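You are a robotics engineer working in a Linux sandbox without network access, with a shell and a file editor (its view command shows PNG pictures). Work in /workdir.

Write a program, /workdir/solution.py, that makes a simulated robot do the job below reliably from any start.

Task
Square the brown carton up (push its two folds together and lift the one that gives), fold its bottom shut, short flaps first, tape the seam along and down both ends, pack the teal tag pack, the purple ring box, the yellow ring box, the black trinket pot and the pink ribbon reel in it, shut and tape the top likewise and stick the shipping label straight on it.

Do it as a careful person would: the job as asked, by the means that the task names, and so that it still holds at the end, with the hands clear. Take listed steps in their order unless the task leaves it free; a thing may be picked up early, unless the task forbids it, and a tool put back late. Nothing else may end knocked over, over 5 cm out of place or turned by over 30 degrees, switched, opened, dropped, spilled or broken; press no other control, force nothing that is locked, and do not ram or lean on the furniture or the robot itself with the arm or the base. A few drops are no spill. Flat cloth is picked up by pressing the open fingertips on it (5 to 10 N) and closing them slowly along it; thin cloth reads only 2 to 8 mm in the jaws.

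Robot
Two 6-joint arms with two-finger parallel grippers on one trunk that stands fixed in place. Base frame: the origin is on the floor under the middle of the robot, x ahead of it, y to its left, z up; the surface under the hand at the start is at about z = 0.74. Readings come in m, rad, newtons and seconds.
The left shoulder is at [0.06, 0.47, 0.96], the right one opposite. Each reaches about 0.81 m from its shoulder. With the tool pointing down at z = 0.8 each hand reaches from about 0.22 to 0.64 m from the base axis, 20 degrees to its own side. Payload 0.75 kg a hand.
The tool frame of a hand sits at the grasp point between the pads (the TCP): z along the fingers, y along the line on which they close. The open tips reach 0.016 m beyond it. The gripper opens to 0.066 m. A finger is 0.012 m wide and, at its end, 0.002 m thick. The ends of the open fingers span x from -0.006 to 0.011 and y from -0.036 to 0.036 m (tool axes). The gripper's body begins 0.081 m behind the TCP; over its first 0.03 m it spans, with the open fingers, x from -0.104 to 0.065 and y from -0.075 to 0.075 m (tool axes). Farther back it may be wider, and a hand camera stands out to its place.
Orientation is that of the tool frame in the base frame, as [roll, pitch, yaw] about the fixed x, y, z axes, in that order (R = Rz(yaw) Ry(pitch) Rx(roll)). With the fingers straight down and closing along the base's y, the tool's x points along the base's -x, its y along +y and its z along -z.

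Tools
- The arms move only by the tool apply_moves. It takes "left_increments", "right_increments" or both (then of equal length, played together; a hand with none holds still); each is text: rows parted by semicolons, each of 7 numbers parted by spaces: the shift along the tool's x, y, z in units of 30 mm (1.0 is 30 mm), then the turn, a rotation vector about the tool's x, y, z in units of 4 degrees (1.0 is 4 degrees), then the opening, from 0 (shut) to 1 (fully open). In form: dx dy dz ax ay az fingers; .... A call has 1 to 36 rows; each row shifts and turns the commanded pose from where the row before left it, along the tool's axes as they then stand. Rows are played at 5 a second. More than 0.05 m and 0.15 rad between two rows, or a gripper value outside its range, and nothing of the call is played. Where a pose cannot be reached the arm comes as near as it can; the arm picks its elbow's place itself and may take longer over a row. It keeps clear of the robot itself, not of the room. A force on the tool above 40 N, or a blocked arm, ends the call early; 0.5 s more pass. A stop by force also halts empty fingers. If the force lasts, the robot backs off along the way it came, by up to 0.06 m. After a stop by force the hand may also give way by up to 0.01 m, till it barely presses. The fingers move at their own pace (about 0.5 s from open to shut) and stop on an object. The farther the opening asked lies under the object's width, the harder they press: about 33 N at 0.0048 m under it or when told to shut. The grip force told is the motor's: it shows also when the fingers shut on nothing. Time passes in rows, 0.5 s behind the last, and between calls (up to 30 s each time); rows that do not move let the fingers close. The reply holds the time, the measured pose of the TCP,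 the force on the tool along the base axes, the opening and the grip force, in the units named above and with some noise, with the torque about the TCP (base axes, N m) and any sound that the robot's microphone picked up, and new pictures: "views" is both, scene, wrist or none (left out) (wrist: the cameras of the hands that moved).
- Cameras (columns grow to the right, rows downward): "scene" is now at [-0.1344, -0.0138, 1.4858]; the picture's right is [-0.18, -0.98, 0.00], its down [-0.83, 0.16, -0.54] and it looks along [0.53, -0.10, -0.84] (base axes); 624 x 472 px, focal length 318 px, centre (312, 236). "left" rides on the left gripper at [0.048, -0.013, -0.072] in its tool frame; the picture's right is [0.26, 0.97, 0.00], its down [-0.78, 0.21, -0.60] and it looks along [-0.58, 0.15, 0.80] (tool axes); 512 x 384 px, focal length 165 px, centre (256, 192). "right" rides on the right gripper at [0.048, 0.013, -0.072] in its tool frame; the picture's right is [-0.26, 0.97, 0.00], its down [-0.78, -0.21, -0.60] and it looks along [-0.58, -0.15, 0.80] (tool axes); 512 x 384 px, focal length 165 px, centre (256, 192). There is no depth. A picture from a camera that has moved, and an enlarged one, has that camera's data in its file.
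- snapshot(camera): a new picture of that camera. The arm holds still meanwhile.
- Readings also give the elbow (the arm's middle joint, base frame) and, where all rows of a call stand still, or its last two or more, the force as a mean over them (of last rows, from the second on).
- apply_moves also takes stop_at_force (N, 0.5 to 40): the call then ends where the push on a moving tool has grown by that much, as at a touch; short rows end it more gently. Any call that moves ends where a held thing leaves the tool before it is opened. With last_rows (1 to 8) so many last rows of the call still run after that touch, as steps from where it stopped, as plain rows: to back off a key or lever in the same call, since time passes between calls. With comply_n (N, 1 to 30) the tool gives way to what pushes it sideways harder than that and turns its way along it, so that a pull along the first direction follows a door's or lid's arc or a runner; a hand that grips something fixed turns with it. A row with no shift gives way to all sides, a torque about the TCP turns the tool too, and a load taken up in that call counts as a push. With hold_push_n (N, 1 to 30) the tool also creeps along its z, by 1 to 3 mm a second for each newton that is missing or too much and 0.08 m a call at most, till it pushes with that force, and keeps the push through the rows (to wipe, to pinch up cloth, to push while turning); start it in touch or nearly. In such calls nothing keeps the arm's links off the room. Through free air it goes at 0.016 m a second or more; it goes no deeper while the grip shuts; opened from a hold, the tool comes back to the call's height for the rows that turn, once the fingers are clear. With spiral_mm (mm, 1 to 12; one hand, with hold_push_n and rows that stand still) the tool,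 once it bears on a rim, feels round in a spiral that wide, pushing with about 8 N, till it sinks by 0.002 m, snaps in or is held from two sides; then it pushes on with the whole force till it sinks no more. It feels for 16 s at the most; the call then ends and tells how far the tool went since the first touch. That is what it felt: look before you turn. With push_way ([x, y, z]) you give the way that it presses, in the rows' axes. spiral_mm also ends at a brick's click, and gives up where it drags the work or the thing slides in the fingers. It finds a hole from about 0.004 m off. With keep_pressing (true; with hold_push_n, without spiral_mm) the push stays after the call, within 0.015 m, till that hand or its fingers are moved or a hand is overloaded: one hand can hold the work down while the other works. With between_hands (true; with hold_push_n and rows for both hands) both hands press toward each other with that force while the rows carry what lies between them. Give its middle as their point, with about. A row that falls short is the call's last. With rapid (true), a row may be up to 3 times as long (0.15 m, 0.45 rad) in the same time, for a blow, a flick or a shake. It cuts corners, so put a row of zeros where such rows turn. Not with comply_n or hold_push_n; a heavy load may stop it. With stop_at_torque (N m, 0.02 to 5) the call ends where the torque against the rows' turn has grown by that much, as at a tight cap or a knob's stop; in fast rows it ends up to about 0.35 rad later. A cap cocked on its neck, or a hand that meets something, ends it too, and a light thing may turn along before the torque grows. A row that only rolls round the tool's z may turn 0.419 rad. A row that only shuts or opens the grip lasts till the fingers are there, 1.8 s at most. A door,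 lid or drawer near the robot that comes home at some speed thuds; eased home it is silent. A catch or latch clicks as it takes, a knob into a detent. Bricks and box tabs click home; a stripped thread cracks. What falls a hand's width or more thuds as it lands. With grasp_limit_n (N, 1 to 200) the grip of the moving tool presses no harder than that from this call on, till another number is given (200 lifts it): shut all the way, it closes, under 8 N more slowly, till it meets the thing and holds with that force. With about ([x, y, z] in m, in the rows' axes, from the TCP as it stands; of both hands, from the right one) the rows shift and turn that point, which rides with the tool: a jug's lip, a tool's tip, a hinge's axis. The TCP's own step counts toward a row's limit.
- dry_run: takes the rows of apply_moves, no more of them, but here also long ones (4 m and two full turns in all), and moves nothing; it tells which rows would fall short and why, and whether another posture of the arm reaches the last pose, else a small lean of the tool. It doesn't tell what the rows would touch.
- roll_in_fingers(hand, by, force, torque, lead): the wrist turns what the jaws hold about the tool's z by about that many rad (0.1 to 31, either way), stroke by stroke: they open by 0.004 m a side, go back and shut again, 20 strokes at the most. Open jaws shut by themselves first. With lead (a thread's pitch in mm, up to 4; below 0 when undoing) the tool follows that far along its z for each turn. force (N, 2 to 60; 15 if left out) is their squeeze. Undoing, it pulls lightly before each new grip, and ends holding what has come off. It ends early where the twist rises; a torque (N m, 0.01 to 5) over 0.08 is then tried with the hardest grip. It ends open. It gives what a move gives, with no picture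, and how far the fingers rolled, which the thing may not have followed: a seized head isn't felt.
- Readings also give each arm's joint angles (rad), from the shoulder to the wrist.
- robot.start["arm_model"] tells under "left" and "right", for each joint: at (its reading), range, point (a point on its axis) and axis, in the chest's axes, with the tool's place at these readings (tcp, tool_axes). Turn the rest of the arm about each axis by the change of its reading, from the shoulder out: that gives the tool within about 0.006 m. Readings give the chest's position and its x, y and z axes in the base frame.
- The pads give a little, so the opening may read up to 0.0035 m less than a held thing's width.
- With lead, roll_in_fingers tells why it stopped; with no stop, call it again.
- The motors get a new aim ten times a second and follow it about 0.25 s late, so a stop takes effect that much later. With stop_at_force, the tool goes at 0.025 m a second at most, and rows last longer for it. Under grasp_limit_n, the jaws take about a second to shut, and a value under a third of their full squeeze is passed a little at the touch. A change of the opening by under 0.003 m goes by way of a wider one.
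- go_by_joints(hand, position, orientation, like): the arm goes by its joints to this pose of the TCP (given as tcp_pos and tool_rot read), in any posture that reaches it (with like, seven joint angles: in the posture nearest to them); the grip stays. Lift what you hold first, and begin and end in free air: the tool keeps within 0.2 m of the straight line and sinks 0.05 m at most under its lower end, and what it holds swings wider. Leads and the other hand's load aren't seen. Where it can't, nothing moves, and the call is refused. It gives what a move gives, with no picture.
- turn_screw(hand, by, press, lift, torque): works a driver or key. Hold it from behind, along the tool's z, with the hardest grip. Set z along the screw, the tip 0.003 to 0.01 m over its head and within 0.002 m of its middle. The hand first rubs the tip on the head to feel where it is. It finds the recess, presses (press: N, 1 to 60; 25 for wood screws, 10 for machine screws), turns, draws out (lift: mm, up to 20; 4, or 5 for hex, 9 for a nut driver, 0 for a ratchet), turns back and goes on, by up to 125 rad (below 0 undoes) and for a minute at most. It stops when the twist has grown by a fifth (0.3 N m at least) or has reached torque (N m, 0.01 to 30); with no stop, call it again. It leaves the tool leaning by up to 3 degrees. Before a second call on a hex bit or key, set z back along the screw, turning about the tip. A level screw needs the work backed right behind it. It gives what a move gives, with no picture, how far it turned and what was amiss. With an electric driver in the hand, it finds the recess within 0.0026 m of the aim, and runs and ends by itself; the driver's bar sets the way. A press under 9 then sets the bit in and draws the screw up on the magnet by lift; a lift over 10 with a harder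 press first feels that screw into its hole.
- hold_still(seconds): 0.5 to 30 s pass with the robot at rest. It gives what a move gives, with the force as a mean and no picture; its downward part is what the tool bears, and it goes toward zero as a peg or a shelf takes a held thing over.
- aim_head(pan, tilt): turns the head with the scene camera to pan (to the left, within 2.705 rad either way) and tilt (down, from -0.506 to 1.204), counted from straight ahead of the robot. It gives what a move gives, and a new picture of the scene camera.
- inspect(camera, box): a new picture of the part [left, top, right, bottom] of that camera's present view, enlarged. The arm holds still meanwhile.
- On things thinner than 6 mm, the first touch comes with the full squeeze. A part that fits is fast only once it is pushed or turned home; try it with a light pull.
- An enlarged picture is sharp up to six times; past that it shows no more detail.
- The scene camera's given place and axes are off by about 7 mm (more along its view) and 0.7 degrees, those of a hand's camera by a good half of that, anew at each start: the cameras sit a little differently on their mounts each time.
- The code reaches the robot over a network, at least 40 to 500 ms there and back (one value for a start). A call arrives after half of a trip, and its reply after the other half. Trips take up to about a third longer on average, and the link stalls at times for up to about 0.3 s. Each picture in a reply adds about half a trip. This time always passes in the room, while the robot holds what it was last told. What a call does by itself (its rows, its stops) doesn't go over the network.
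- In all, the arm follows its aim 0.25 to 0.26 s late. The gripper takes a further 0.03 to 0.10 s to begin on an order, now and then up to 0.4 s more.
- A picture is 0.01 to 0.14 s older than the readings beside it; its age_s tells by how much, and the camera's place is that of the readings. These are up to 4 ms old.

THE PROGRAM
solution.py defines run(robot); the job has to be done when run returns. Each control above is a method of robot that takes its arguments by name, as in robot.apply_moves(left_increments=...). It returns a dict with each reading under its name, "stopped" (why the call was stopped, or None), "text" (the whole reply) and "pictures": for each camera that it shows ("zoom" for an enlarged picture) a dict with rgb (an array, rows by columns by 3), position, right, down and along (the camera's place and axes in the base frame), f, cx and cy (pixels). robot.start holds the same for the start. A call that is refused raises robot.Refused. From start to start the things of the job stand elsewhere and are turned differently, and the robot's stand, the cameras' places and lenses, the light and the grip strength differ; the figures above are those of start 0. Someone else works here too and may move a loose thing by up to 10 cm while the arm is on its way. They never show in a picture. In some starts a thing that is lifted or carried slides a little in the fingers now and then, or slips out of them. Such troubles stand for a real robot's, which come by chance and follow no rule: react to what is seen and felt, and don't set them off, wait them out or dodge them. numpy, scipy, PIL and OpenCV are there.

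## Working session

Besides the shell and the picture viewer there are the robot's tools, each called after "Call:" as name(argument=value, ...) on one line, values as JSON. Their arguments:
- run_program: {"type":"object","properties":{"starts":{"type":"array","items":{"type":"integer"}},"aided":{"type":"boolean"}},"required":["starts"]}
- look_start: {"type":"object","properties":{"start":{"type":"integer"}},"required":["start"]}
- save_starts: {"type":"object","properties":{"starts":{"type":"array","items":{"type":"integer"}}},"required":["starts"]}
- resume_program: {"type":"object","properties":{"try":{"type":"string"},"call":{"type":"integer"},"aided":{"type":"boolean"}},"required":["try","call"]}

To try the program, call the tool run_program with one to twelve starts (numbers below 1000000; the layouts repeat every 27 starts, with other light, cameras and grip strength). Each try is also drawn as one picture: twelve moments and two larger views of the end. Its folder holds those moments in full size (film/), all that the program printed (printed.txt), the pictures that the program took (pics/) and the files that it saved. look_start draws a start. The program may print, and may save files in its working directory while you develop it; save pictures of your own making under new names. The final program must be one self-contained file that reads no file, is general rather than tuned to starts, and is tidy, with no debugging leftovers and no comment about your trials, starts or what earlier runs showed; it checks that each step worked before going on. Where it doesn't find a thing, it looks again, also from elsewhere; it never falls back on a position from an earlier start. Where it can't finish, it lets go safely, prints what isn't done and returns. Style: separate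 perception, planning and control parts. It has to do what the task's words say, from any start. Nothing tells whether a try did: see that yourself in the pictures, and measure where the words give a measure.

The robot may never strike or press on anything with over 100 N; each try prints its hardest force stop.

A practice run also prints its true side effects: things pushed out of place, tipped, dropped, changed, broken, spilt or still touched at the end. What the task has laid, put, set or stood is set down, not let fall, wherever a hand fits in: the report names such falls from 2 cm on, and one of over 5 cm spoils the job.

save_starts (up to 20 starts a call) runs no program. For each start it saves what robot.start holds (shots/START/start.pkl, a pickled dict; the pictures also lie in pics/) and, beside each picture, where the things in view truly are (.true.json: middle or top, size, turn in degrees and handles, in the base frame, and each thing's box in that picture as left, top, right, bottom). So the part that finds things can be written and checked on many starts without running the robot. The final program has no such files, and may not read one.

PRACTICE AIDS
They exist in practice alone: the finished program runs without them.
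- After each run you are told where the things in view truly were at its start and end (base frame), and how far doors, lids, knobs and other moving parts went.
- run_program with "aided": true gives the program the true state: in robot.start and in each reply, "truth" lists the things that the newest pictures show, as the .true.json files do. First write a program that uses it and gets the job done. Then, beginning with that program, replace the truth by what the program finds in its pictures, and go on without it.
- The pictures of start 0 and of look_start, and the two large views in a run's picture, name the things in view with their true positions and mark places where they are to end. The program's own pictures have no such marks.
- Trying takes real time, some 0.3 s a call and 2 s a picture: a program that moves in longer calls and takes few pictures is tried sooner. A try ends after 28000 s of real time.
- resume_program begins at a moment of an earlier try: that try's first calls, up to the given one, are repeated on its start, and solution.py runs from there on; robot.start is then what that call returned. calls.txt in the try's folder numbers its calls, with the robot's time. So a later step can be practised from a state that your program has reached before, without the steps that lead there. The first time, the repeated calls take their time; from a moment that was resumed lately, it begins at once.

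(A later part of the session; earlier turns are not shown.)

```bash
cd /workdir && cat src/p_job.py
```

```text
# ======================================================================================
# The job
# ======================================================================================

def both(pose, hands=HANDS):
    return {hand: pose(hand) for hand in hands}


class Job:
    """Each step looks at the work and says whether it is done; if not, it takes the next action toward that."""

    def __init__(self, robot):
        self.driver = Driver(robot)
        self.eyes = Eyes(self.driver)
        self.carton = Carton('lying', 0.42, -0.12, rad(-90), 2)
        self.goods = {}  # by name, the frames of those that are not yet packed
        self.board = self.label = self.gun = self.places = None
        self.roller = None  # while the tape gun is held
        self.creased = False  # whether the upper short flaps have been folded far in
        self.rubbed = False  # whether the label has been rubbed down

    def steps(self):
        packing = [('pack the ' + good.name, lambda good=good: self.pack(good), 8) for good in GOODS]
        return [('calibrate the cameras', self.calibrate, 3), ('find the things', self.survey, 2),
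                ('square the carton up', self.square_up, 12), ('shut and tape the bottom', self.seal, 10),
                ('turn the carton over', self.turn_over, 7), ('open the top', self.open_top, 7), *packing,
                ('shut and tape the top', self.seal, 10), ('stick the label on', self.stick_label, 4)]

    @property
    def closing(self):
        return self.places.closing[self.carton.stance]

    def persist(self, step, rounds):
        for _ in range(rounds):
            try:
                self.mark()  # DEV
                if step():
                    return True
            except Trouble as trouble:
                print('Trying again, as %s.' % trouble)
                if not self.withdraw():
                    break
        return False

    # ---- Getting out of the way, and looking ----

    def park(self, hands=HANDS):
        self.driver.glide(both(lambda hand: PARKED * MIRROR[hand], hands))

    def clear_off(self, hands=HANDS):
        """Draw the hands back along their fingers, lift them over the work and park them."""
        def way(hand):
            arm = self.driver.arms[hand]
            if np.abs(arm.posture - PARKED * MIRROR[hand]).max() < 0.1:
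                return [arm.posture]
            back = arm.model.carried(arm.posture, -0.05 * arm.aim.R[:, 2])
            return [back, arm.model.carried(back, max(0, 1.02 - arm.model.tool(back).p[2]) * Z), PARKED * MIRROR[hand]]

        self.driver.glide(both(way, hands))

    def withdraw(self):
        """Put the tape gun back, let go of everything and park. Says whether that was done."""
        for _ in range(3):
            try:
                if self.roller:
                    self.put_gun_back()
                for hand, arm in self.driver.arms.items():
                    if arm.opening < 0.03:
                        self.driver.grip(hand, min(OPEN, max(0.035, arm.width + 0.012)))
                self.clear_off()
                return True
            except Trouble as trouble:
                print('Withdrawing again, as %s.' % trouble)
        return False

    def views(self, point, radius, hands=HANDS):
        """Pictures of a place: as things stand, then with the free hands out of the way, then from those hands."""
        yield self.eyes.zoom(point, radius)
        if hands:
            self.clear_off(hands)
        yield self.eyes.zoom(point, radius + 0.05)
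        for hand in hands:
            self.driver.glide({hand: SURVEY[2 if SIDE[hand] * point[1] < 0.3 else 0] * MIRROR[hand]})
            picture = self.eyes.look(hand)
            self.park([hand])
            yield picture

    def see(self, thing, centre, reach, hands=HANDS):
        floor = self.floor if isinstance(thing, Good) else lambda point: centre[2]
        for picture in self.views(centre + thing.height * Z, reach + 0.06, hands):
            frame, quality = thing.find(picture, centre, reach, floor)
            if quality > 0.4:
                return frame
        raise Trouble('the %s is not to be seen' % thing.name)

    def floor(self, point):
        on_board = self.board is None or np.all(np.abs(self.board.local(point)[:2]) < BOARD_HALF[:2])
        return TABLE + BOARD_HEIGHT * on_board

    def see_carton(self, *others, free=HANDS):
        """Look for the carton as it is expected, then farther around and also as the others."""
        expected = self.carton
        found, quality = find_carton(self.eyes.zoom(expected.mouth.p, 0.2), [expected], 0.03, rad(10))
        if quality < 0.48:
            for picture in self.views(expected.walls.p, 0.3, free):
                found, quality = find_carton(picture, [expected, *others], 0.16, rad(45))
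                if quality > 0.4:
                    found, quality = max((found, quality), find_carton(self.eyes.zoom(found.mouth.p, 0.2), [found], 0.01, 0.05),
                                         key=lambda result: result[1])
                if quality > 0.45:
                    break
            else:
                raise Trouble('the carton is not to be seen')
        self.carton = found
        self.told(found, quality)  # DEV
        return found

    def confirm_carton(self):
        """With the hands about to touch the carton, make sure that it's still where it was seen."""
        now = carton_now(self.eyes.zoom(self.carton.mouth.p, 0.27), self.carton)
        if not now.is_at(self.carton.place, 0.012, 5):
            self.carton = now
            raise Trouble('the carton is no longer where it was seen')

    def calibrate(self):
        self.eyes.aim_head(-0.12, 0.88)
        shots = []
        for posture in SURVEY:
            self.driver.glide(both(lambda hand: posture * MIRROR[hand]))
            self.driver.call('hold_still', seconds=0.5)
            shots += [self.eyes.raw(hand) for hand in HANDS]
        self.park()
        for point, radius in (((0.7, -0.1, 0.87), 0.17), ((0.47, 0.17, 0.77), 0.17), ((0.45, -0.3, 0.76), 0.22)):
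            shots.append(self.eyes.raw('scene', self.eyes.box_around(vec(*point), radius)))
        return self.eyes.learn(shots) < 0.012

    def survey(self):
        self.goods = {good.name: self.see(good, vec(0.42, 0.16, TABLE), 0.18) for good in GOODS}
        middle = np.mean([frame.p for frame in self.goods.values()], 0)
        for picture in self.views(middle, 0.2):
            board, quality = fit_rigid(Edges(picture), BOARD, level(*middle[:2], 0), 0.05, math.pi / 2)
            if quality > 0.45:
                self.board, self.places = board, Places(board)
                self.label = self.see(LABEL, vec(0.62, 0.15, TABLE + FEEDER_HEIGHT), 0.16)
                self.gun = self.see(GUN, vec(0.5, -0.5, TABLE), 0.2)
                return True
        raise Trouble('the board is not to be seen')

    # ---- Squaring the carton up ----

    def square_up(self):
        other = Carton('upended', *self.places.shearing.p[:2], 0, 35) if self.carton.stance == 'lying' else \
            Carton('lying', 0, 0, 0, 30).at(self.places.flat)
        carton = self.see_carton(other)
        if carton.stance == 'upended':
            if abs(carton.shear - 90) < 7:
                return True
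            self.pinch()
            self.shear()
        elif carton.shear > 23 and carton.is_at(self.places.flat.shifted(0.04 * X), 0.06, 20):
            self.stand_up()
            self.see_carton(free=[])
            self.pinch(['left'])
            self.shear()
        elif carton.shear > 9 and carton.is_at(self.places.flat, 0.05, 20):
            self.squeeze()
        elif not carton.is_at(self.places.flat, 0.02, 8) or not self.eyes.calibration.touches:
            self.drag()
        elif carton.far > -12:
            self.bend_flap()
        else:
            self.lift_fold()
        return False

    def drag(self):
        """Slide the flat carton to the work place under the finger tips; their height on it refines the calibration."""
        d, start, goal = self.driver, self.carton.place, self.places.flat
        leans = drag_leans(start, goal)
        if 'right' not in leans:
            raise Trouble('the carton is out of reach')
        if 'left' not in leans:
            goal = start.shifted(goal.at(DRAG_SPOTS['left']) - start.at(DRAG_SPOTS['left']))

        def tips(sheet, up=0.0):
            return both(lambda hand: drag_pose(sheet, hand, leans[hand], up), leans)

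        d.glide({hand: [tips(start, 0.12)[hand], tips(start, 0.04)[hand]] for hand in leans}, opening=SHUT)
        self.confirm_carton()
        press = both(lambda hand: -9 * Z)
        d.go(tips(start, 0.012), speed=0.08)
        d.move(tips(start), speed=0.05)
        d.move(tips(start), push=press)
        ends = both(lambda hand: goal.at(start.local(d.arms[hand].pose.p)), leans)
        aims = tips(goal)
        for _ in range(3):
            d.move(aims, push=press, speed=0.05, rest=1)
            print('  short', [((ends[h] - d.arms[h].pose.p) * 1000).round() for h in leans])  # DEV
            aims = both(lambda hand: aims[hand].shifted((ends[hand] - d.arms[hand].pose.p) * (1, 1, 0)), leans)
        d.move(tips(goal), push=press, speed=0.05, rest=1)
        self.show('dragged', leans)  # DEV
        touches = both(lambda hand: (d.arms[hand].read_joints, lowest_spot(d.arms[hand].pose.R), goal.at(DRAG_SPOTS[hand])[2]), leans)
        print('  touch', {h: round(1000 * (d.arms[h].pose.at(t[1])[2] - t[2]), 1) for h, t in touches.items()}, leans)  # DEV
        d.go(tips(goal, 0.05))
        self.carton = self.carton.at(goal)
        if self.carton.shear < 7:
            self.eyes.calibration.touches.update(touches)
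            self.eyes.refit()

    def slip_under_flap(self):
        """Feel with the right hand's lower finger for the gap between the two layers of flaps."""
        d, sheet = self.driver, self.carton.place
        for up in (0, 0.0015, -0.0015, 0.003):
            for radius in (0.085, 0.08):
                d.go({'right': flap_scoop(sheet, radius, up=up)}, speed=0.04, rest=1)
            d.move({'right': flap_scoop(sheet, 0.064, up=up)}, speed=0.025, rest=1)
            self.show('under %s' % up, ['right'])  # DEV
            if (d.right.aim.p - d.right.pose.p) @ sheet.R[:, 1] < 0.007:
                return
        raise Trouble('the finger does not get under the flap')

    def bend_flap(self):
        """Bend the upper left flap up, so that the one under it can be held down."""
        d, sheet = self.driver, self.carton.place
        d.glide({'left': wall_pin(sheet, -0.09, 0.13), 'right': flap_scoop(sheet, 0.09, up=0.1, x=0.05)}, opening={'left': 0.04, 'right': OPEN})
        d.go({'left': wall_pin(sheet, -0.025, 0.04), 'right': flap_scoop(sheet, 0.09, up=0.054)})
        self.confirm_carton()
        d.go({'left': wall_pin(sheet, -0.025, 0.016), 'right': flap_scoop(sheet, 0.09, up=0.014)}, speed=0.08)
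        d.move({'left': wall_pin(sheet, -0.025, 0)}, speed=0.05)
        d.move({'left': wall_pin(sheet, -0.025, 0)}, push={'left': -14 * Z})
        self.slip_under_flap()
        d.move({'right': [flap_scoop(sheet, 0.06, angle) for angle in (8, 25, 45, 60)]}, speed=0.05, rest=5)
        d.move({'right': [flap_scoop(sheet, 0.06, 45), flap_scoop(sheet, 0.065, 25), flap_scoop(sheet, 0.1, 10)]}, speed=0.05)
        d.go({'left': wall_pin(sheet, -0.04, 0.11), 'right': flap_scoop(sheet, 0.095, up=0.1, x=0.2)})
        self.carton = self.carton.but(far=-20)

    def lift_fold(self):
        """Hold the lower layer down and lift the right fold, which gives, out of the dead flat."""
        d, sheet = self.driver, self.carton.place
        d.glide({'left': [flap_pin(sheet, -0.135, 0.12), flap_pin(sheet, -0.135, 0.05)],
                 'right': [fold_scoop(sheet, 0.16, up=0.12), fold_scoop(sheet, 0.162, up=0.05)]},
                opening={'left': SHUT, 'right': OPEN})
        self.confirm_carton()
        d.go({'left': flap_pin(sheet, -0.135, 0.012), 'right': fold_scoop(sheet, 0.162, up=0.012)}, speed=0.06)
        d.go({'left': flap_pin(sheet, -0.128, 0.004), 'right': fold_scoop(sheet, 0.162, up=0.004)}, speed=0.04)
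        d.move({'left': [flap_pin(sheet, -0.11, 0.004), flap_pin(sheet, -0.11, 0)]}, speed=0.04)
        d.move({'left': flap_pin(sheet, -0.11, 0)}, push={'left': -16 * Z})
        d.go({'right': fold_scoop(sheet, 0.16)}, speed=0.03, rest=1)
        d.move({'right': fold_scoop(sheet, 0.145)}, speed=0.04)
        self.show('under', ['right'])  # DEV
        arc = ((0.145, 5), (0.143, 10), (0.139, 20), (0.136, 35), (0.136, 50))
        d.move({'right': [fold_scoop(sheet, *spot) for spot in arc]}, speed=0.05)
        self.show('lifted')  # DEV
        d.move({'right': [fold_scoop(sheet, 0.136, angle) for angle in (35, 20)]}, speed=0.05)
        d.move({'right': [fold_scoop(sheet, 0.14, 8), fold_scoop(sheet, 0.17, up=0.027, lean=35)]}, speed=0.06)
        d.go({'left': [flap_pin(sheet, -0.14, 0.012), flap_pin(sheet, -0.14, 0.1)], 'right': fold_scoop(sheet, 0.19, up=0.09, lean=10)})
        self.carton = self.carton.but(shear=16)

    def squeeze(self):
        """Push the two folds together until the carton is square, and let it spring back."""
        d, sheet, rest = self.driver, self.carton.place, self.carton.shear
        pushes = {'left': left_fold_push, 'right': right_fold_push}

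        def push(hand, shear):
            return pushes[hand](sheet.shifted(np.interp(shear, (30, 60), (0, 1)) * self.places.slide), shear)

        d.glide({'left': [left_fold_push(sheet, rest, 0.013, 0.12), left_fold_push(sheet, rest, 0.013, 0.05)],
                 'right': [right_fold_push(sheet, rest, 0.015).shifted(up * Z) for up in (0.09, 0.05)]}, opening={'left': SHUT, 'right': 0.044})
        self.confirm_carton()
        d.go({'left': left_fold_push(sheet, rest, 0.01, 0.001), 'right': right_fold_push(sheet, rest, 0.012)}, speed=0.05)
        for force, shears in ((3, [rest]), (5, [rest + 5, 30, 45]), (2, [60, 75, 84] + [84] * 8 + [75, 60, 45]), (0, [30])):
            d.move(both(lambda hand: [push(hand, shear) for shear in shears]),
                   speed=0.06, push=both(lambda hand: SIDE[hand] * force * sheet.R[:, 0]))
        aside = right_fold_push(sheet, 30, 0.02)
        d.go({'left': [left_fold_push(sheet, 30, 0.01, 0.008), left_fold_push(sheet, 30, 0.015, 0.15)], 'right': [aside, aside.shifted(0.08 * Z)]})
        self.carton = self.carton.but(shear=31)

    def stand_up(self):
        """Take the lying carton by its upper long flap and stand it on its top flaps. The hand keeps its hold."""
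        d, carton = self.driver, self.carton
        grip = flap_grip(carton, 'right', 0, 33).shifted(0.002 * Z)
        before = grip.shifted(0.004 * Z - 0.037 * carton.place.R[:, 1])
        d.glide({'left': PARKED * MIRROR['left'], 'right': before.shifted(0.07 * Z)}, opening=0.05)
        self.confirm_carton()
        d.go({'right': before})
        d.go({'right': grip}, speed=0.05)
< truncated lines 286-496 >
...h.local(d.right.aim.at(self.roller.hold.p))[1] > -0.1:
                self.roller.lift_off()
            self.clear_off(['left'])
            if d.right.aim.gap(model.tool(q))[0] > 0.15:
                d.glide({'right': [model.solve(self.roller.tool_for(gun_ready(self.carton.mouth))), model.carried(q, 0.17 * Z)]})
            d.glide({'right': model.carried(q, 0.1 * Z)})
            d.glide({'right': [model.carried(q, up * Z) for up in (0.05, 0.001)]}, speed=0.04)
            self.show('gun down', ['right'])  # DEV
            if d.right.pose.gap(model.tool(q))[0] > 0.025:
                raise Trouble('the tape gun does not go down on the table')
        self.roller = None
        d.right.carry()
        d.grip('right', 0.05, grasp_limit_n=200)
        self.clear_off()

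    def tape(self):
        """Lay one strip up the far end, along the seam and down the near end, and cut it there.

        Tape is heard to rip off the roll as it's laid, but for a strip's beginning; where it isn't, the roller presses harder.
        """
        d, mouth = self.driver, self.carton.mouth
        self.take_gun()
        roller = self.roller

        def fly(spots):
            for spot in spots:
                roller.roll(gun_pose(mouth, *spot))

        def lay(spots, force, boosts=(1, 1.15, 1.3)):
            for spot in spots:
                any(roller.press(gun_pose(mouth, *spot), boost * mouth.R @ force) for boost in boosts)

        beyond = gun_pose(mouth, 0.145, 0.025, 20)
        d.go({'right': [roller.tool_for(gun) for gun in (beyond.shifted(vec(0, -0.1, 0.01)), beyond, gun_pose(mouth, 0.14, -0.02, 12))]})
        fly([(0.138, -0.044, 5), (0.128, *UP_FAR_END[0][1:])])
        lay(UP_FAR_END[:1], -5.5 * X, [1])
        lay(UP_FAR_END[1:], -6 * X)
        mouth = mouth.shifted(roller.depth)
        fly(ROUND_FAR_CORNER)
        lay(ALONG_SEAM[:2], -6.5 * Z)
        d.go({'left': [straddle(mouth, 0.05), straddle(mouth, 0.07).shifted(vec(-0.03, 0.12, 0))]})
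        self.park(['left'])
        lay(ALONG_SEAM[2:5], -6.5 * Z)
        d.glide({'left': [top_pin(mouth, 0.12).shifted(0.15 * Y), top_pin(mouth, 0.07).shifted(0.05 * Y)]})
        d.go({'left': top_pin(mouth, 0.02)})
        self.bear_down(top_pin(mouth, 0))
        lay(ALONG_SEAM[5:], -6.5 * Z)
        self.mark('edge')  # DEV
        fly(ROUND_NEAR_CORNER)
        lay(DOWN_NEAR_END, 6 * X)
        x, z, _ = DOWN_NEAR_END[-1]
        any('snap' in roller.roll(gun_pose(mouth, x, z, lean), mouth.R @ (4 * X)) for lean in (47, 41, 36, 32))
        roller.roll(gun_pose(mouth, x - 0.02, z, 45))
        d.go({'right': roller.tool_for(gun_pose(mouth, -0.165, -0.02, 52))}, speed=0.05)
        self.put_gun_back()
        self.carton = self.carton.but(left=90, right=90)

    def is_taped(self):
        """Look for the tape on the seam and the near end, and with the right hand's camera on the far end."""
        mouth = self.carton.mouth
        picture = self.eyes.zoom(mouth.at(0, 0, -0.02), 0.13)
        shares = {name: tape_share(picture, mouth, name) for name in ('seam', 'near end')}
        self.driver.glide({'right': [far_end_view(mouth).shifted(vec(-0.04, -0.06, 0.08)), far_end_view(mouth)]}, opening=OPEN)
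        shares['far end'] = tape_share(self.eyes.look('right'), mouth, 'far end')
        self.clear_off(['right'])
        print('  shares', shares)  # DEV
        bare = [name for name, share in shares.items() if share < 0.85]
        if bare:
            print('The tape has gaps on the %s.' % ' and the '.join(bare))
        return not bare

    # ---- Turning the carton over and packing it ----

    def turn_over(self):
        shut = self.carton.but(left=90, near=90, right=90, far=90)
        stances = [shut.but(stance='upended'), shut.but(stance='on end'), Carton('upright', shut.x, shut.y, shut.yaw)]
        carton = self.see_carton(*(other for other in stances if other.stance != shut.stance))
        if carton.stance == 'upright':
            return True
        if carton.stance == 'upended':
            self.carry(stances[1], 0 * Z, -50, 60, 0.06)
        else:
            self.carry(stances[2], vec(-0.025, 0, 0.03), -65, 52, 0.03)
        return False

    def carry(self, goal, spot, pitch, lean, lift):
        """Clasp the carton at a spot off its middle and set it on the closing place, pitched away to its next stance if the goal has that."""
        d, goal = self.driver, goal.at(self.places.closing[goal.stance])
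        start, end = (Pose(carton.walls.p, carton.place.R) for carton in (self.carton, goal))
        swing = 0 if goal.stance == self.carton.stance else 90

        def hands(frame, share, gap=0.0):
            return both(lambda hand: clasp(frame @ Pose(turn(Y, rad(share * swing)) @ spot), hand, pitch + share * swing, gap, lean))

        def aloft(share):
            between = start.toward(end, share)
            return hands(Pose((*between.p[:2], start.p[2] + lift), between.R), share)

        beside = hands(start, 0, 0.04)
        way = both(lambda hand: [aloft(share)[hand] for share in np.linspace(0, 1, 7)])
        d.glide(both(lambda hand: [ARMS[hand].start_for([beside[hand].shifted(up * (Z + 0.5 * SIDE[hand] * Y)), *way[hand]]) for up in (0.1, 0)]),
                opening=OPEN)
        self.confirm_carton()
        press = both(lambda hand: -7 * SIDE[hand] * start.R[:, 1])
        d.go(hands(start, 0, 0.012))
        d.move(hands(start, 0), speed=0.04)
        d.move(hands(start, 0), push=press, rest=1)
        d.move(aloft(0), push=press, speed=0.08)
        d.move(way, push=press)
        self.carton = goal
        d.move(hands(end.shifted(0.002 * Z), 1), push=press, speed=0.06, rest=1)
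        d.go(hands(end, 1, 0.03), speed=0.08)
        d.go({hand: pose.shifted(0.12 * Z) for hand, pose in hands(end, 1, 0.05).items()})
        self.clear_off()

    def open_top(self):
        carton = self.see_carton()
        if max(carton.near, carton.far) > -15 and carton.is_at(self.closing, 0.025, 8):
            self.spread_short_flaps()
        elif max(carton.near, carton.far) > -15:
            self.pinch()
            self.set_down(self.closing, 0.006)
        elif max(carton.left, carton.right) > -38:
            self.pinch()
            self.splay(self.places.packing, left=106)
            self.clear_off()
        else:
            return True
        return False

    def spread_short_flaps(self):
        d, mouth = self.driver, self.carton.mouth.shifted(-0.002 * Z)

        def push(hand, angle, out=0.0, up=0.0):
            return short_flap_push(mouth, hand, angle, -1, 24, out, up)

        d.glide(both(lambda hand: push(hand, 0, -0.017, 0.065)), opening=SHUT)
        self.confirm_carton()
        d.go(both(lambda hand: push(hand, 0, -0.017)))
        d.move(both(lambda hand: [push(hand, angle) for angle in (0, -20, -40, -60, -75)]), speed=0.08, rest=5)
        d.move(both(lambda hand: [push(hand, angle) for angle in (-55, -35, -15)]), speed=0.08)
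        d.go(both(lambda hand: push(hand, 0, up=0.075)))
        self.carton = self.carton.but(near=-28, far=-32)
        self.clear_off()

    def pack(self, good):
        """The right hand packs; what it cannot take from where it stands, the left hand sets before it."""
        frame = self.goods[good.name] = self.see(good, self.goods[good.name].p, 0.13)
        carton = self.see_carton()
        if not carton.is_at(self.places.packing, 0.03, 10):
            self.pinch()
            self.set_down(self.places.packing, 0.006)
            self.clear_off()
            return False
        others = [other.body.placed(self.goods[other.name]) for other in GOODS if other is not good and other.name in self.goods]
        obstacles = sum(others, BASE_PLATE + FEEDER.placed(self.label) + carton.figure)
        lean = math.copysign(15, SLOTS[good.name][1])
        pick = best_pick('right', good, frame, {lean: way_into(carton, good, lean)}, obstacles)
        if pick:
            return self.put_in(good, *pick)
        for relay in self.places.relays:
            if relay.gap(frame)[0] > 0.02 and obstacles.distance(good.body.placed(relay).lines[:, 0]) > 0.015:
                ways = {lean: [over(nip(relay, good, lean), distance) for distance in (0.09, 0.02, 0)] for lean in (-17, -25, -38, -50)}
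                pick = best_pick('left', good, frame, ways, obstacles)
                if pick:
                    self.hand_on(good, *pick)
                    self.goods[good.name] = relay
                    return False
        raise Trouble('no hand can get at the %s' % good.name)

    def take(self, hand, good, grip, then):
        """Grip the good, after a last look from just over it, and draw it up."""
        d, model, frame = self.driver, ARMS[hand], self.goods[good.name]
        q = model.start_for([over(grip, 0.09), grip, *then])
        d.glide({hand: [model.carried(q, 0.08 * Z), q]}, opening=good.opening)
        d.go({hand: over(grip, 0.05)})
        if not good.is_at(self.eyes.look(hand), frame, 0.01):
            raise Trouble('the %s is no longer where it was seen' % good.name)
        d.go({hand: grip}, speed=0.06)
        d.grip(hand, SHUT)
        self.check_grip(hand, good)
        d.go({hand: over(grip, 0.09)})
        self.check_grip(hand, good)

    def check_grip(self, hand, good):
        if not -0.007 < self.driver.arms[hand].width - good.width < 0.003:
            raise Trouble('the %s is not in the fingers' % good.name)

    def hand_on(self, good, grip, way):
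        d = self.driver
        self.take('left', good, grip, way)
        d.go({'left': way[:2]})
        d.move({'left': way[2]}, speed=0.05)
        d.grip('left', OPEN)
        d.go({'left': way[0]})
        self.clear_off(['left'])

    def put_in(self, good, grip, way):
        d, model = self.driver, ARMS['right']
        self.take('right', good, grip, [])
        d.glide({'right': [model.carried(d.right.posture, (way[0].p[2] - d.right.aim.p[2]) * Z), model.start_for(way)]})
        self.check_grip('right', good)
        d.go({'right': way[1]})
        d.move({'right': way[2:]}, speed=0.05)
        self.show('set', ['right'])  # DEV
        self.goods[good.name] = self.carton.place
        d.grip('right', d.right.width + 0.009)
        d.go({'right': way[1]})
        inside = good.is_at(self.eyes.look('right'), self.carton.place @ Pose((*SLOTS[good.name][:2], 0.008)), 0.02)
        d.go({'right': way[0]})
        self.park(['right'])
        if not inside and print('  NOT INSIDE'):
            raise Trouble('the %s is not seen in the carton' % good.name)
        del self.goods[good.name]
        return True

    # ---- The label ----

    def stick_label(self):
        carton = self.see_carton()
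        goal = carton.mouth @ LABEL_SPOT
        label, quality = LABEL.find(self.eyes.zoom(goal.p, 0.15), goal.p, 0.05, lambda point: goal.p[2])
        if quality > 0.4 and self.rubbed:
            askew = abs(deg(wrap(label.yaw - goal.yaw, math.pi)))
            print('The label lies %.0f degrees askew, %.0f mm from its spot.' % (askew, 1000 * label.gap(goal)[0]))
            return askew < 8
        if quality > 0.4:
            self.rub_label(Pose(label.p, goal.R))
        elif not carton.is_at(self.closing, 0.04, 15):
            self.carry(carton, 0 * Z, -10, 60, 0.02)
        else:
            self.take_label()
            self.lay_label()
        return False

    def take_label(self):
        """Pinch the end that stands out from the feeder and draw the label off."""
        d = self.driver
        label = self.label = self.see(LABEL, self.label.p, 0.12)
        grip = label_nip(label)
        course = [*(grip.backed(0.07).shifted(up * Z) for up in (0.1, 0.03)), grip, label_held(self.carton.mouth @ LABEL_SPOT, 0)]
        d.glide({'left': ARMS['left'].chain(course)[:2]}, opening=0.024)
        d.go({'left': grip.backed(0.055).shifted(-0.01 * Z)})
        now, quality = LABEL.find(self.eyes.zoom(label.p, 0.1), label.p, 0.02, lambda point: label.p[2])
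        if quality < 0.3 or now.gap(label)[0] > 0.012:
            raise Trouble('the label is no longer where it was seen')
        d.go({'left': grip.backed(0.03).shifted(-0.008 * Z)}, speed=0.06)
        d.go({'left': grip}, speed=0.04)
        self.show('at label', ['left'])  # DEV
        d.move({'left': [(label_nip(label, 0, 0.002), 0.01), (label_held(label, 0), SHUT)]}, speed=0.03, rest=3)
        self.show('pinched', ['left']); print('  ', T('shipping label'))  # DEV
        d.go({'left': [label_nip(label, 0.02, 0.018), label_nip(label, 0.04, 0.07), label_nip(label, 0.1, 0.12)]}, speed=0.05)
        if LABEL.find(self.eyes.zoom(label.p, 0.1), label.p, 0.02, lambda point: label.p[2])[1] > 0.5:
            raise Trouble('the label is still on the feeder')

    def lay_label(self):
        """Lay the label down from its far edge on, and draw the fingers from under it while the other hand holds it."""
        d, goal = self.driver, self.carton.mouth @ LABEL_SPOT
        d.go({'left': label_held(goal, 36, up=0.05)})
        d.glide({'right': label_press(goal, 0.05, 0.13).shifted(-0.06 * Y)}, opening=0.04)
        self.confirm_carton()
        self.snap('hanging')  # DEV
        d.go({'left': label_held(goal, 36, up=0.012)}, speed=0.06)
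        d.move({'left': [label_held(goal, droop, 37 - droop / 2) for droop in (34, 26, 18, 10, 2)]}, speed=0.03, rest=1)
        self.snap('laid')  # DEV
        d.go({'right': label_press(goal, 0.035, 0.02)})
        d.move({'right': label_press(goal, 0.035)}, speed=0.04)
        d.move({'right': label_press(goal, 0.035)}, push={'right': -8 * Z}, rest=2)
        opened = d.left.aim.shifted(0.006 * d.left.aim.R[:, 1])
        d.move({'left': (opened, 0.012)}, speed=0.02, rest=2)
        self.snap('opened')  # DEV
        d.go({'left': [opened.shifted(goal.R @ vec(-back, 0, up)) for back, up in ((0.024, 0.002), (0.04, 0.025), (0.05, 0.06))]}, speed=0.04)
        self.snap('withdrawn')  # DEV
        self.clear_off(['left'])
        self.rub_label(goal)

    def rub_label(self, label):
        d = self.driver
        if not d.right.push.any():
            d.glide({'right': [label_press(label, 0.046, up) for up in (0.12, 0.05)]})
        for opening in (0.02, 0.054):
            d.go({'right': [d.right.aim.shifted(0.015 * Z), (label_press(label, 0.046, 0.015), opening)]}, rest=1)
            d.move({'right': label_press(label, 0.046)}, speed=0.04)
            d.move({'right': [label_press(label, x) for x in (0.046, 0.046, -0.05)]}, push={'right': -8 * Z}, speed=0.03, rest=1)
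            self.snap('rubbed')  # DEV
        self.rubbed = True
        self.clear_off()


def run(robot):
    job = Job(robot)
    steps = job.steps()
    for k, (name, step, rounds) in enumerate(steps):
        if not job.persist(step, rounds):
            print('Not done: %s.' % '; '.join(name for name, _, _ in steps[k:]))
            break
    else:
        print('The carton is packed, taped and labelled.')
    job.withdraw()
```

```bash
cd /workdir && sed -n 284,498p src/p_job.py
```

```text
        d.go({'right': before})
        d.go({'right': grip}, speed=0.05)
        spot = carton.mouth.local(grip.p)
        d.move({'right': [(Pose(tipped(carton, tilt).at(spot), grip.R), opening)
                          for tilt, opening in ((4, 0.03), (9, 0.016), (14, 0.007), (16, SHUT))]}, speed=0.08, rest=2)
        self.check_pinch(['right'])
        held = carton.mouth.inv() @ flap_grip(carton, 'right', 3)
        path = [mouth @ held for mouth in raising(carton, self.places.shearing)]
        d.move({'right': path}, speed=0.1, rest=3)
        self.show('hanging', ['right'])  # DEV
        d.move({'right': path[-1].shifted(-0.04 * Z)}, speed=0.05)
        self.carton = Carton('upended', 0, 0, 0, carton.shear + 4, far=carton.far).at(self.places.shearing)
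        d.move({'right': path[-1].shifted(-0.007 * Z)}, speed=0.05)

    def pinch(self, hands=HANDS):
        """Take hold of the standing carton's long flaps."""
        d, carton = self.driver, self.carton
        rests = both(lambda hand: -getattr(carton, hand))

        def way(hand, lean):
            grip = flap_grip(carton, hand, rests[hand] + 4, lean)
            out = carton.mouth.R @ vec(0, SIDE[hand] * sin(rests[hand]), cos(rests[hand]))
            return [grip.shifted(0.06 * out + 0.04 * Z + 0.04 * SIDE[hand] * Y), grip.shifted(0.055 * out), grip.shifted(0.04 * out), grip]

        def least_lean(hand):
            leans = max(28, rests[hand] + 3) + vec(0, 8, 16, 24)
            return next((lean for lean in leans if ARMS[hand].reaches(way(hand, lean))), leans[-1])

        leans = both(least_lean)
        ways = both(lambda hand: way(hand, leans[hand]), hands)
        d.glide({hand: poses[:2] for hand, poses in ways.items()}, opening=0.05)
        self.confirm_carton()
        d.go({hand: poses[2] for hand, poses in ways.items()})
        d.go({hand: poses[3] for hand, poses in ways.items()}, speed=0.06)

        def closing(hand):
            splays = np.interp((0.4, 0.68, 0.92, 1), (0, 1), (rests[hand], leans[hand] - 3))
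            if hand not in hands:
                return [flap_grip(carton, hand, splay) for splay in splays]
            return [(flap_grip(carton, hand, splay, leans[hand]), opening) for splay, opening in zip(splays, (0.03, 0.015, 0.006, SHUT))]

        d.move(both(closing), rest=2)
        self.check_pinch(HANDS)
        self.carton = carton.but(left=3 - leans['left'], right=3 - leans['right'])

    def check_pinch(self, hands):
        print('  pinch', [round(self.driver.arms[hand].width * 1000, 1) for hand in hands])  # DEV
        if not all(0.0008 < self.driver.arms[hand].width < 0.012 for hand in hands):
            raise Trouble('a flap is not in the fingers')

    def shape(self, *stages, up=0.004, **options):
        """With both long flaps pinched, take the carton through the given stages, a little off the table."""
        self.driver.move(both(lambda hand: [flap_grip(stage, hand, -getattr(stage, hand)).shifted(up * Z) for stage in stages]), **options)
        self.carton = stages[-1]

    def shear(self):
        """Shear the pinched carton well past square, as it springs back, and bring it to the closing place."""
        carton = self.carton.but(left=-25, right=-25).at(self.places.shearing)
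        peak = 152 if carton.shear < 90 else 70
        self.shape(*(carton.but(shear=shear) for shear in np.linspace(carton.shear, peak, 8)), speed=0.05, rest=24)
        self.shape(*(carton.but(shear=shear) for shear in np.linspace(peak, 90, 5)), speed=0.05)
        self.splay(self.closing)

    def splay(self, place, left=72, right=102):
        """Bend the pinched long flaps outward, so that they stay out of the way, and leave the carton at the place."""
        start, up = self.carton, 0.09 if self.carton.stance == 'upright' else 0.004
        self.shape(start, up=up, speed=0.08)
        self.shape(start.at(self.closing), up=up, speed=0.06)
        self.shape(*(self.carton.but(left=start.left - share * (left + start.left), right=start.right - share * (right + start.right))
                     for share in np.linspace(0.2, 1, 5)), up=up, rest=12)
        eased = self.carton.but(left=-0.53 * left - 2, right=-0.53 * right - 4)
        self.shape(eased.but(left=(eased.left - left) / 2, right=(eased.right - right) / 2), eased, up=up)
        self.set_down(place, min(up, 0.03))

    def set_down(self, place, up):
        """Carry the pinched carton to the place and let go."""
        d, carton = self.driver, self.carton.at(place)
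        self.shape(carton, up=up, speed=0.1)
        self.shape(carton, up=0.001, speed=0.06)
        d.move(both(lambda hand: (d.arms[hand].aim, 0.04)), rest=2)
        d.go(both(lambda hand: d.arms[hand].aim.backed(0.06)))

    # ---- Shutting and taping ----

    def seal(self):
        carton = self.see_carton()
        if min(carton.left, carton.right) > 80:
            if not carton.is_at(self.closing, 0.025, 8):
                self.carry(carton, 0 * Z, -10, 60, 0.02)
            elif self.is_taped():
                return True
            else:
                self.driver.glide({'left': straddle(carton.mouth, 0.07)}, opening=OPEN)
                self.confirm_carton()
                self.bear_down(straddle(carton.mouth, 0))
                self.tape()
        elif max(carton.left, carton.right) > 20:
            self.fold()
            self.tape()
        elif carton.left > -15 or carton.right > -35:
            self.pinch()
            self.splay(self.closing)
        elif not carton.is_at(self.closing, 0.025, 8):
            self.pinch()
            self.set_down(self.closing, 0.006)
        elif carton.near < 52 or not self.creased:
            self.crease_short_flaps()
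        else:
            self.fold()
            self.tape()
        return False

    def crease_short_flaps(self):
        """Fold the short flaps far in, so that they stay half shut."""
        d, mouth = self.driver, self.carton.mouth
        starts = {'left': min(0, self.carton.near), 'right': min(0, self.carton.far)}

        def push(hand, angle, out=0.0, up=0.0):
            return short_flap_push(mouth, hand, angle, 1, np.interp(angle, (0, 60, 135), (32, 23, 15 if hand == 'left' else 21)), out, up)

        d.glide(both(lambda hand: [push(hand, starts[hand], 0.028, 0.05).shifted(back * (Z + SIDE[hand] * Y)) for back in (0.05, 0)]), opening=SHUT)
        self.confirm_carton()
        d.go(both(lambda hand: push(hand, starts[hand], 0.028)))
        d.move(both(lambda hand: [push(hand, angle) for angle in (starts[hand], 0, 20, 40, 60, 80, 100, 115, 127)]), speed=0.08, rest=15)
        self.show('creased')  # DEV
        self.creased = max(d.left.lag, d.right.lag) < 0.02
        d.move(both(lambda hand: [push(hand, angle) for angle in (105, 85, 65, 45)]), speed=0.08)
        d.go(both(lambda hand: push(hand, 20, up=0.055)))
        self.carton = self.carton.but(near=62, far=62)
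        self.clear_off()

    def fold(self):
        """Shut the short flaps, then the long ones, and leave the left hand holding them down."""
        d, carton, mouth = self.driver, self.carton, self.carton.mouth
        self.creased = False
        starts = both(lambda hand: min(55, getattr(carton, hand) - 12))
        outside = both(lambda hand: [long_flap_push(mouth, hand, starts[hand], 0.04, 0.09), long_flap_push(mouth, hand, starts[hand], 0.03)])

        def close(hand, force):
            d.move({hand: [long_flap_push(mouth, hand, angle) for angle in np.linspace(starts[hand], 82, 8)]}, speed=0.06)
            d.move({hand: long_flap_push(mouth, hand, 90)}, speed=0.06, push={hand: -force * Z})
            self.show('closed', [hand])  # DEV
            if d.arms[hand].lag > 0.015:
                raise Trouble('the %s flap does not go down' % hand)

        if carton.left < 35:
            d.glide({'left': outside['left'], 'right': [wedge(mouth, 0.11), wedge(mouth, 0.06)]}, opening=OPEN)
            self.confirm_carton()
            d.go({'left': outside['left'][1], 'right': wedge(mouth, 0.035)})
            d.move({'right': (wedge(mouth, -0.003), 0.06)}, speed=0.04)
            for up, opening in ((-0.005, 0.06), (-0.016, 0.053), (-0.028, 0.047)):
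                d.move({'right': (wedge(mouth, up), opening)}, speed=0.03, rest=1, push={'right': -8 * Z})
            self.show('wedged', ['right'])  # DEV
            close('left', 14)
            d.grip('right', 0.02)
            d.go({'right': wedge(mouth, 0.1)})
        else:
            d.glide({'left': outside['left']}, opening=OPEN)
            self.confirm_carton()
            close('left', 14)
        self.carton = carton.but(left=90, near=95, far=95)
        d.glide({'right': outside['right']}, opening=OPEN)
        d.go({'right': outside['right'][1]})
        close('right', 12)
        self.carton = self.carton.but(right=90)
        d.go({'left': [long_flap_push(mouth, 'left', 70), long_flap_push(mouth, 'left', 45), long_flap_push(mouth, 'left', 35, up=0.035),
                       long_flap_push(mouth, 'left', 35, up=0.035).shifted(-0.07 * X)]})
        d.glide({'left': d.left.nearest(straddle(mouth, 0.07))})
        self.bear_down(straddle(mouth, 0))
        d.go({'right': long_flap_push(mouth, 'right', 90, 0.05, 0.06)})
        self.park(['right'])
        self.show('straddled', ['left'])  # DEV
        picture = self.eyes.zoom(mouth.p, 0.2)
        self.carton = carton_now(picture, self.carton.but(shear=90))
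        self.told(self.carton, 0)  # DEV
        if d.left.lag > 0.012 or find_carton(picture, [self.carton], 0.005, 0.02)[0].right < 75:
            raise Trouble('the long flaps do not stay shut')

    def bear_down(self, pose):
        """Hold the carton down with the left hand."""
        self.driver.move({'left': pose}, speed=0.06)
        self.driver.move({'left': pose}, push={'left': -22 * Z})

    def take_gun(self):
        """Pick the gun up by its handle, loosely at first, so that it sinks against the hand and can slip no further."""
        d, model = self.driver, ARMS['right']
        for _ in range(4):
            self.gun = self.see(GUN, self.gun.p, 0.12, ['right'])
            q = gun_pick(self.gun)
            high = model.carried(q, vec(-0.02, 0, 0.13))
            d.glide({'right': [np.r_[high[:4], max(high[4], 0.4), high[5]], high, model.carried(q, vec(-0.01, 0, 0.05))]}, opening=OPEN)
            now, quality = GUN.find(self.eyes.look('right'), self.gun.p, 0.12)
            if quality < 0.4 or now.gap(self.gun)[0] < 0.012 and now.gap(self.gun)[1] < rad(8):
                d.glide({'right': q}, speed=0.06)
                if 0.018 < d.grip('right', SHUT, grasp_limit_n=9) < 0.027:
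                    break
                d.grip('right', OPEN, grasp_limit_n=200)
            self.clear_off(['right'])
        else:
            raise Trouble('the tape gun cannot be gripped')
        self.roller = Roller(d, self.eyes)
        d.glide({'right': [model.carried(q, up * Z) for up in (0.06, 0.12)]}, speed=0.05)
        d.grip('right', SHUT, grasp_limit_n=200)
        d.call('hold_still', seconds=1)
        self.roller.hold = self.roller.look()
        d.glide({'right': [model.carried(q, 0.17 * Z), model.solve(self.roller.tool_for(gun_ready(self.carton.mouth)))]})
        self.mark('gun')  # DEV

    def put_gun_back(self):
        d, model = self.driver, ARMS['right']
        if d.right.width > 0.015:
            q = gun_pick(self.gun)
            if self.carton.mouth.local(d.right.aim.at(self.roller.hold.p))[1] > -0.1:
                self.roller.lift_off()
            self.clear_off(['left'])
```

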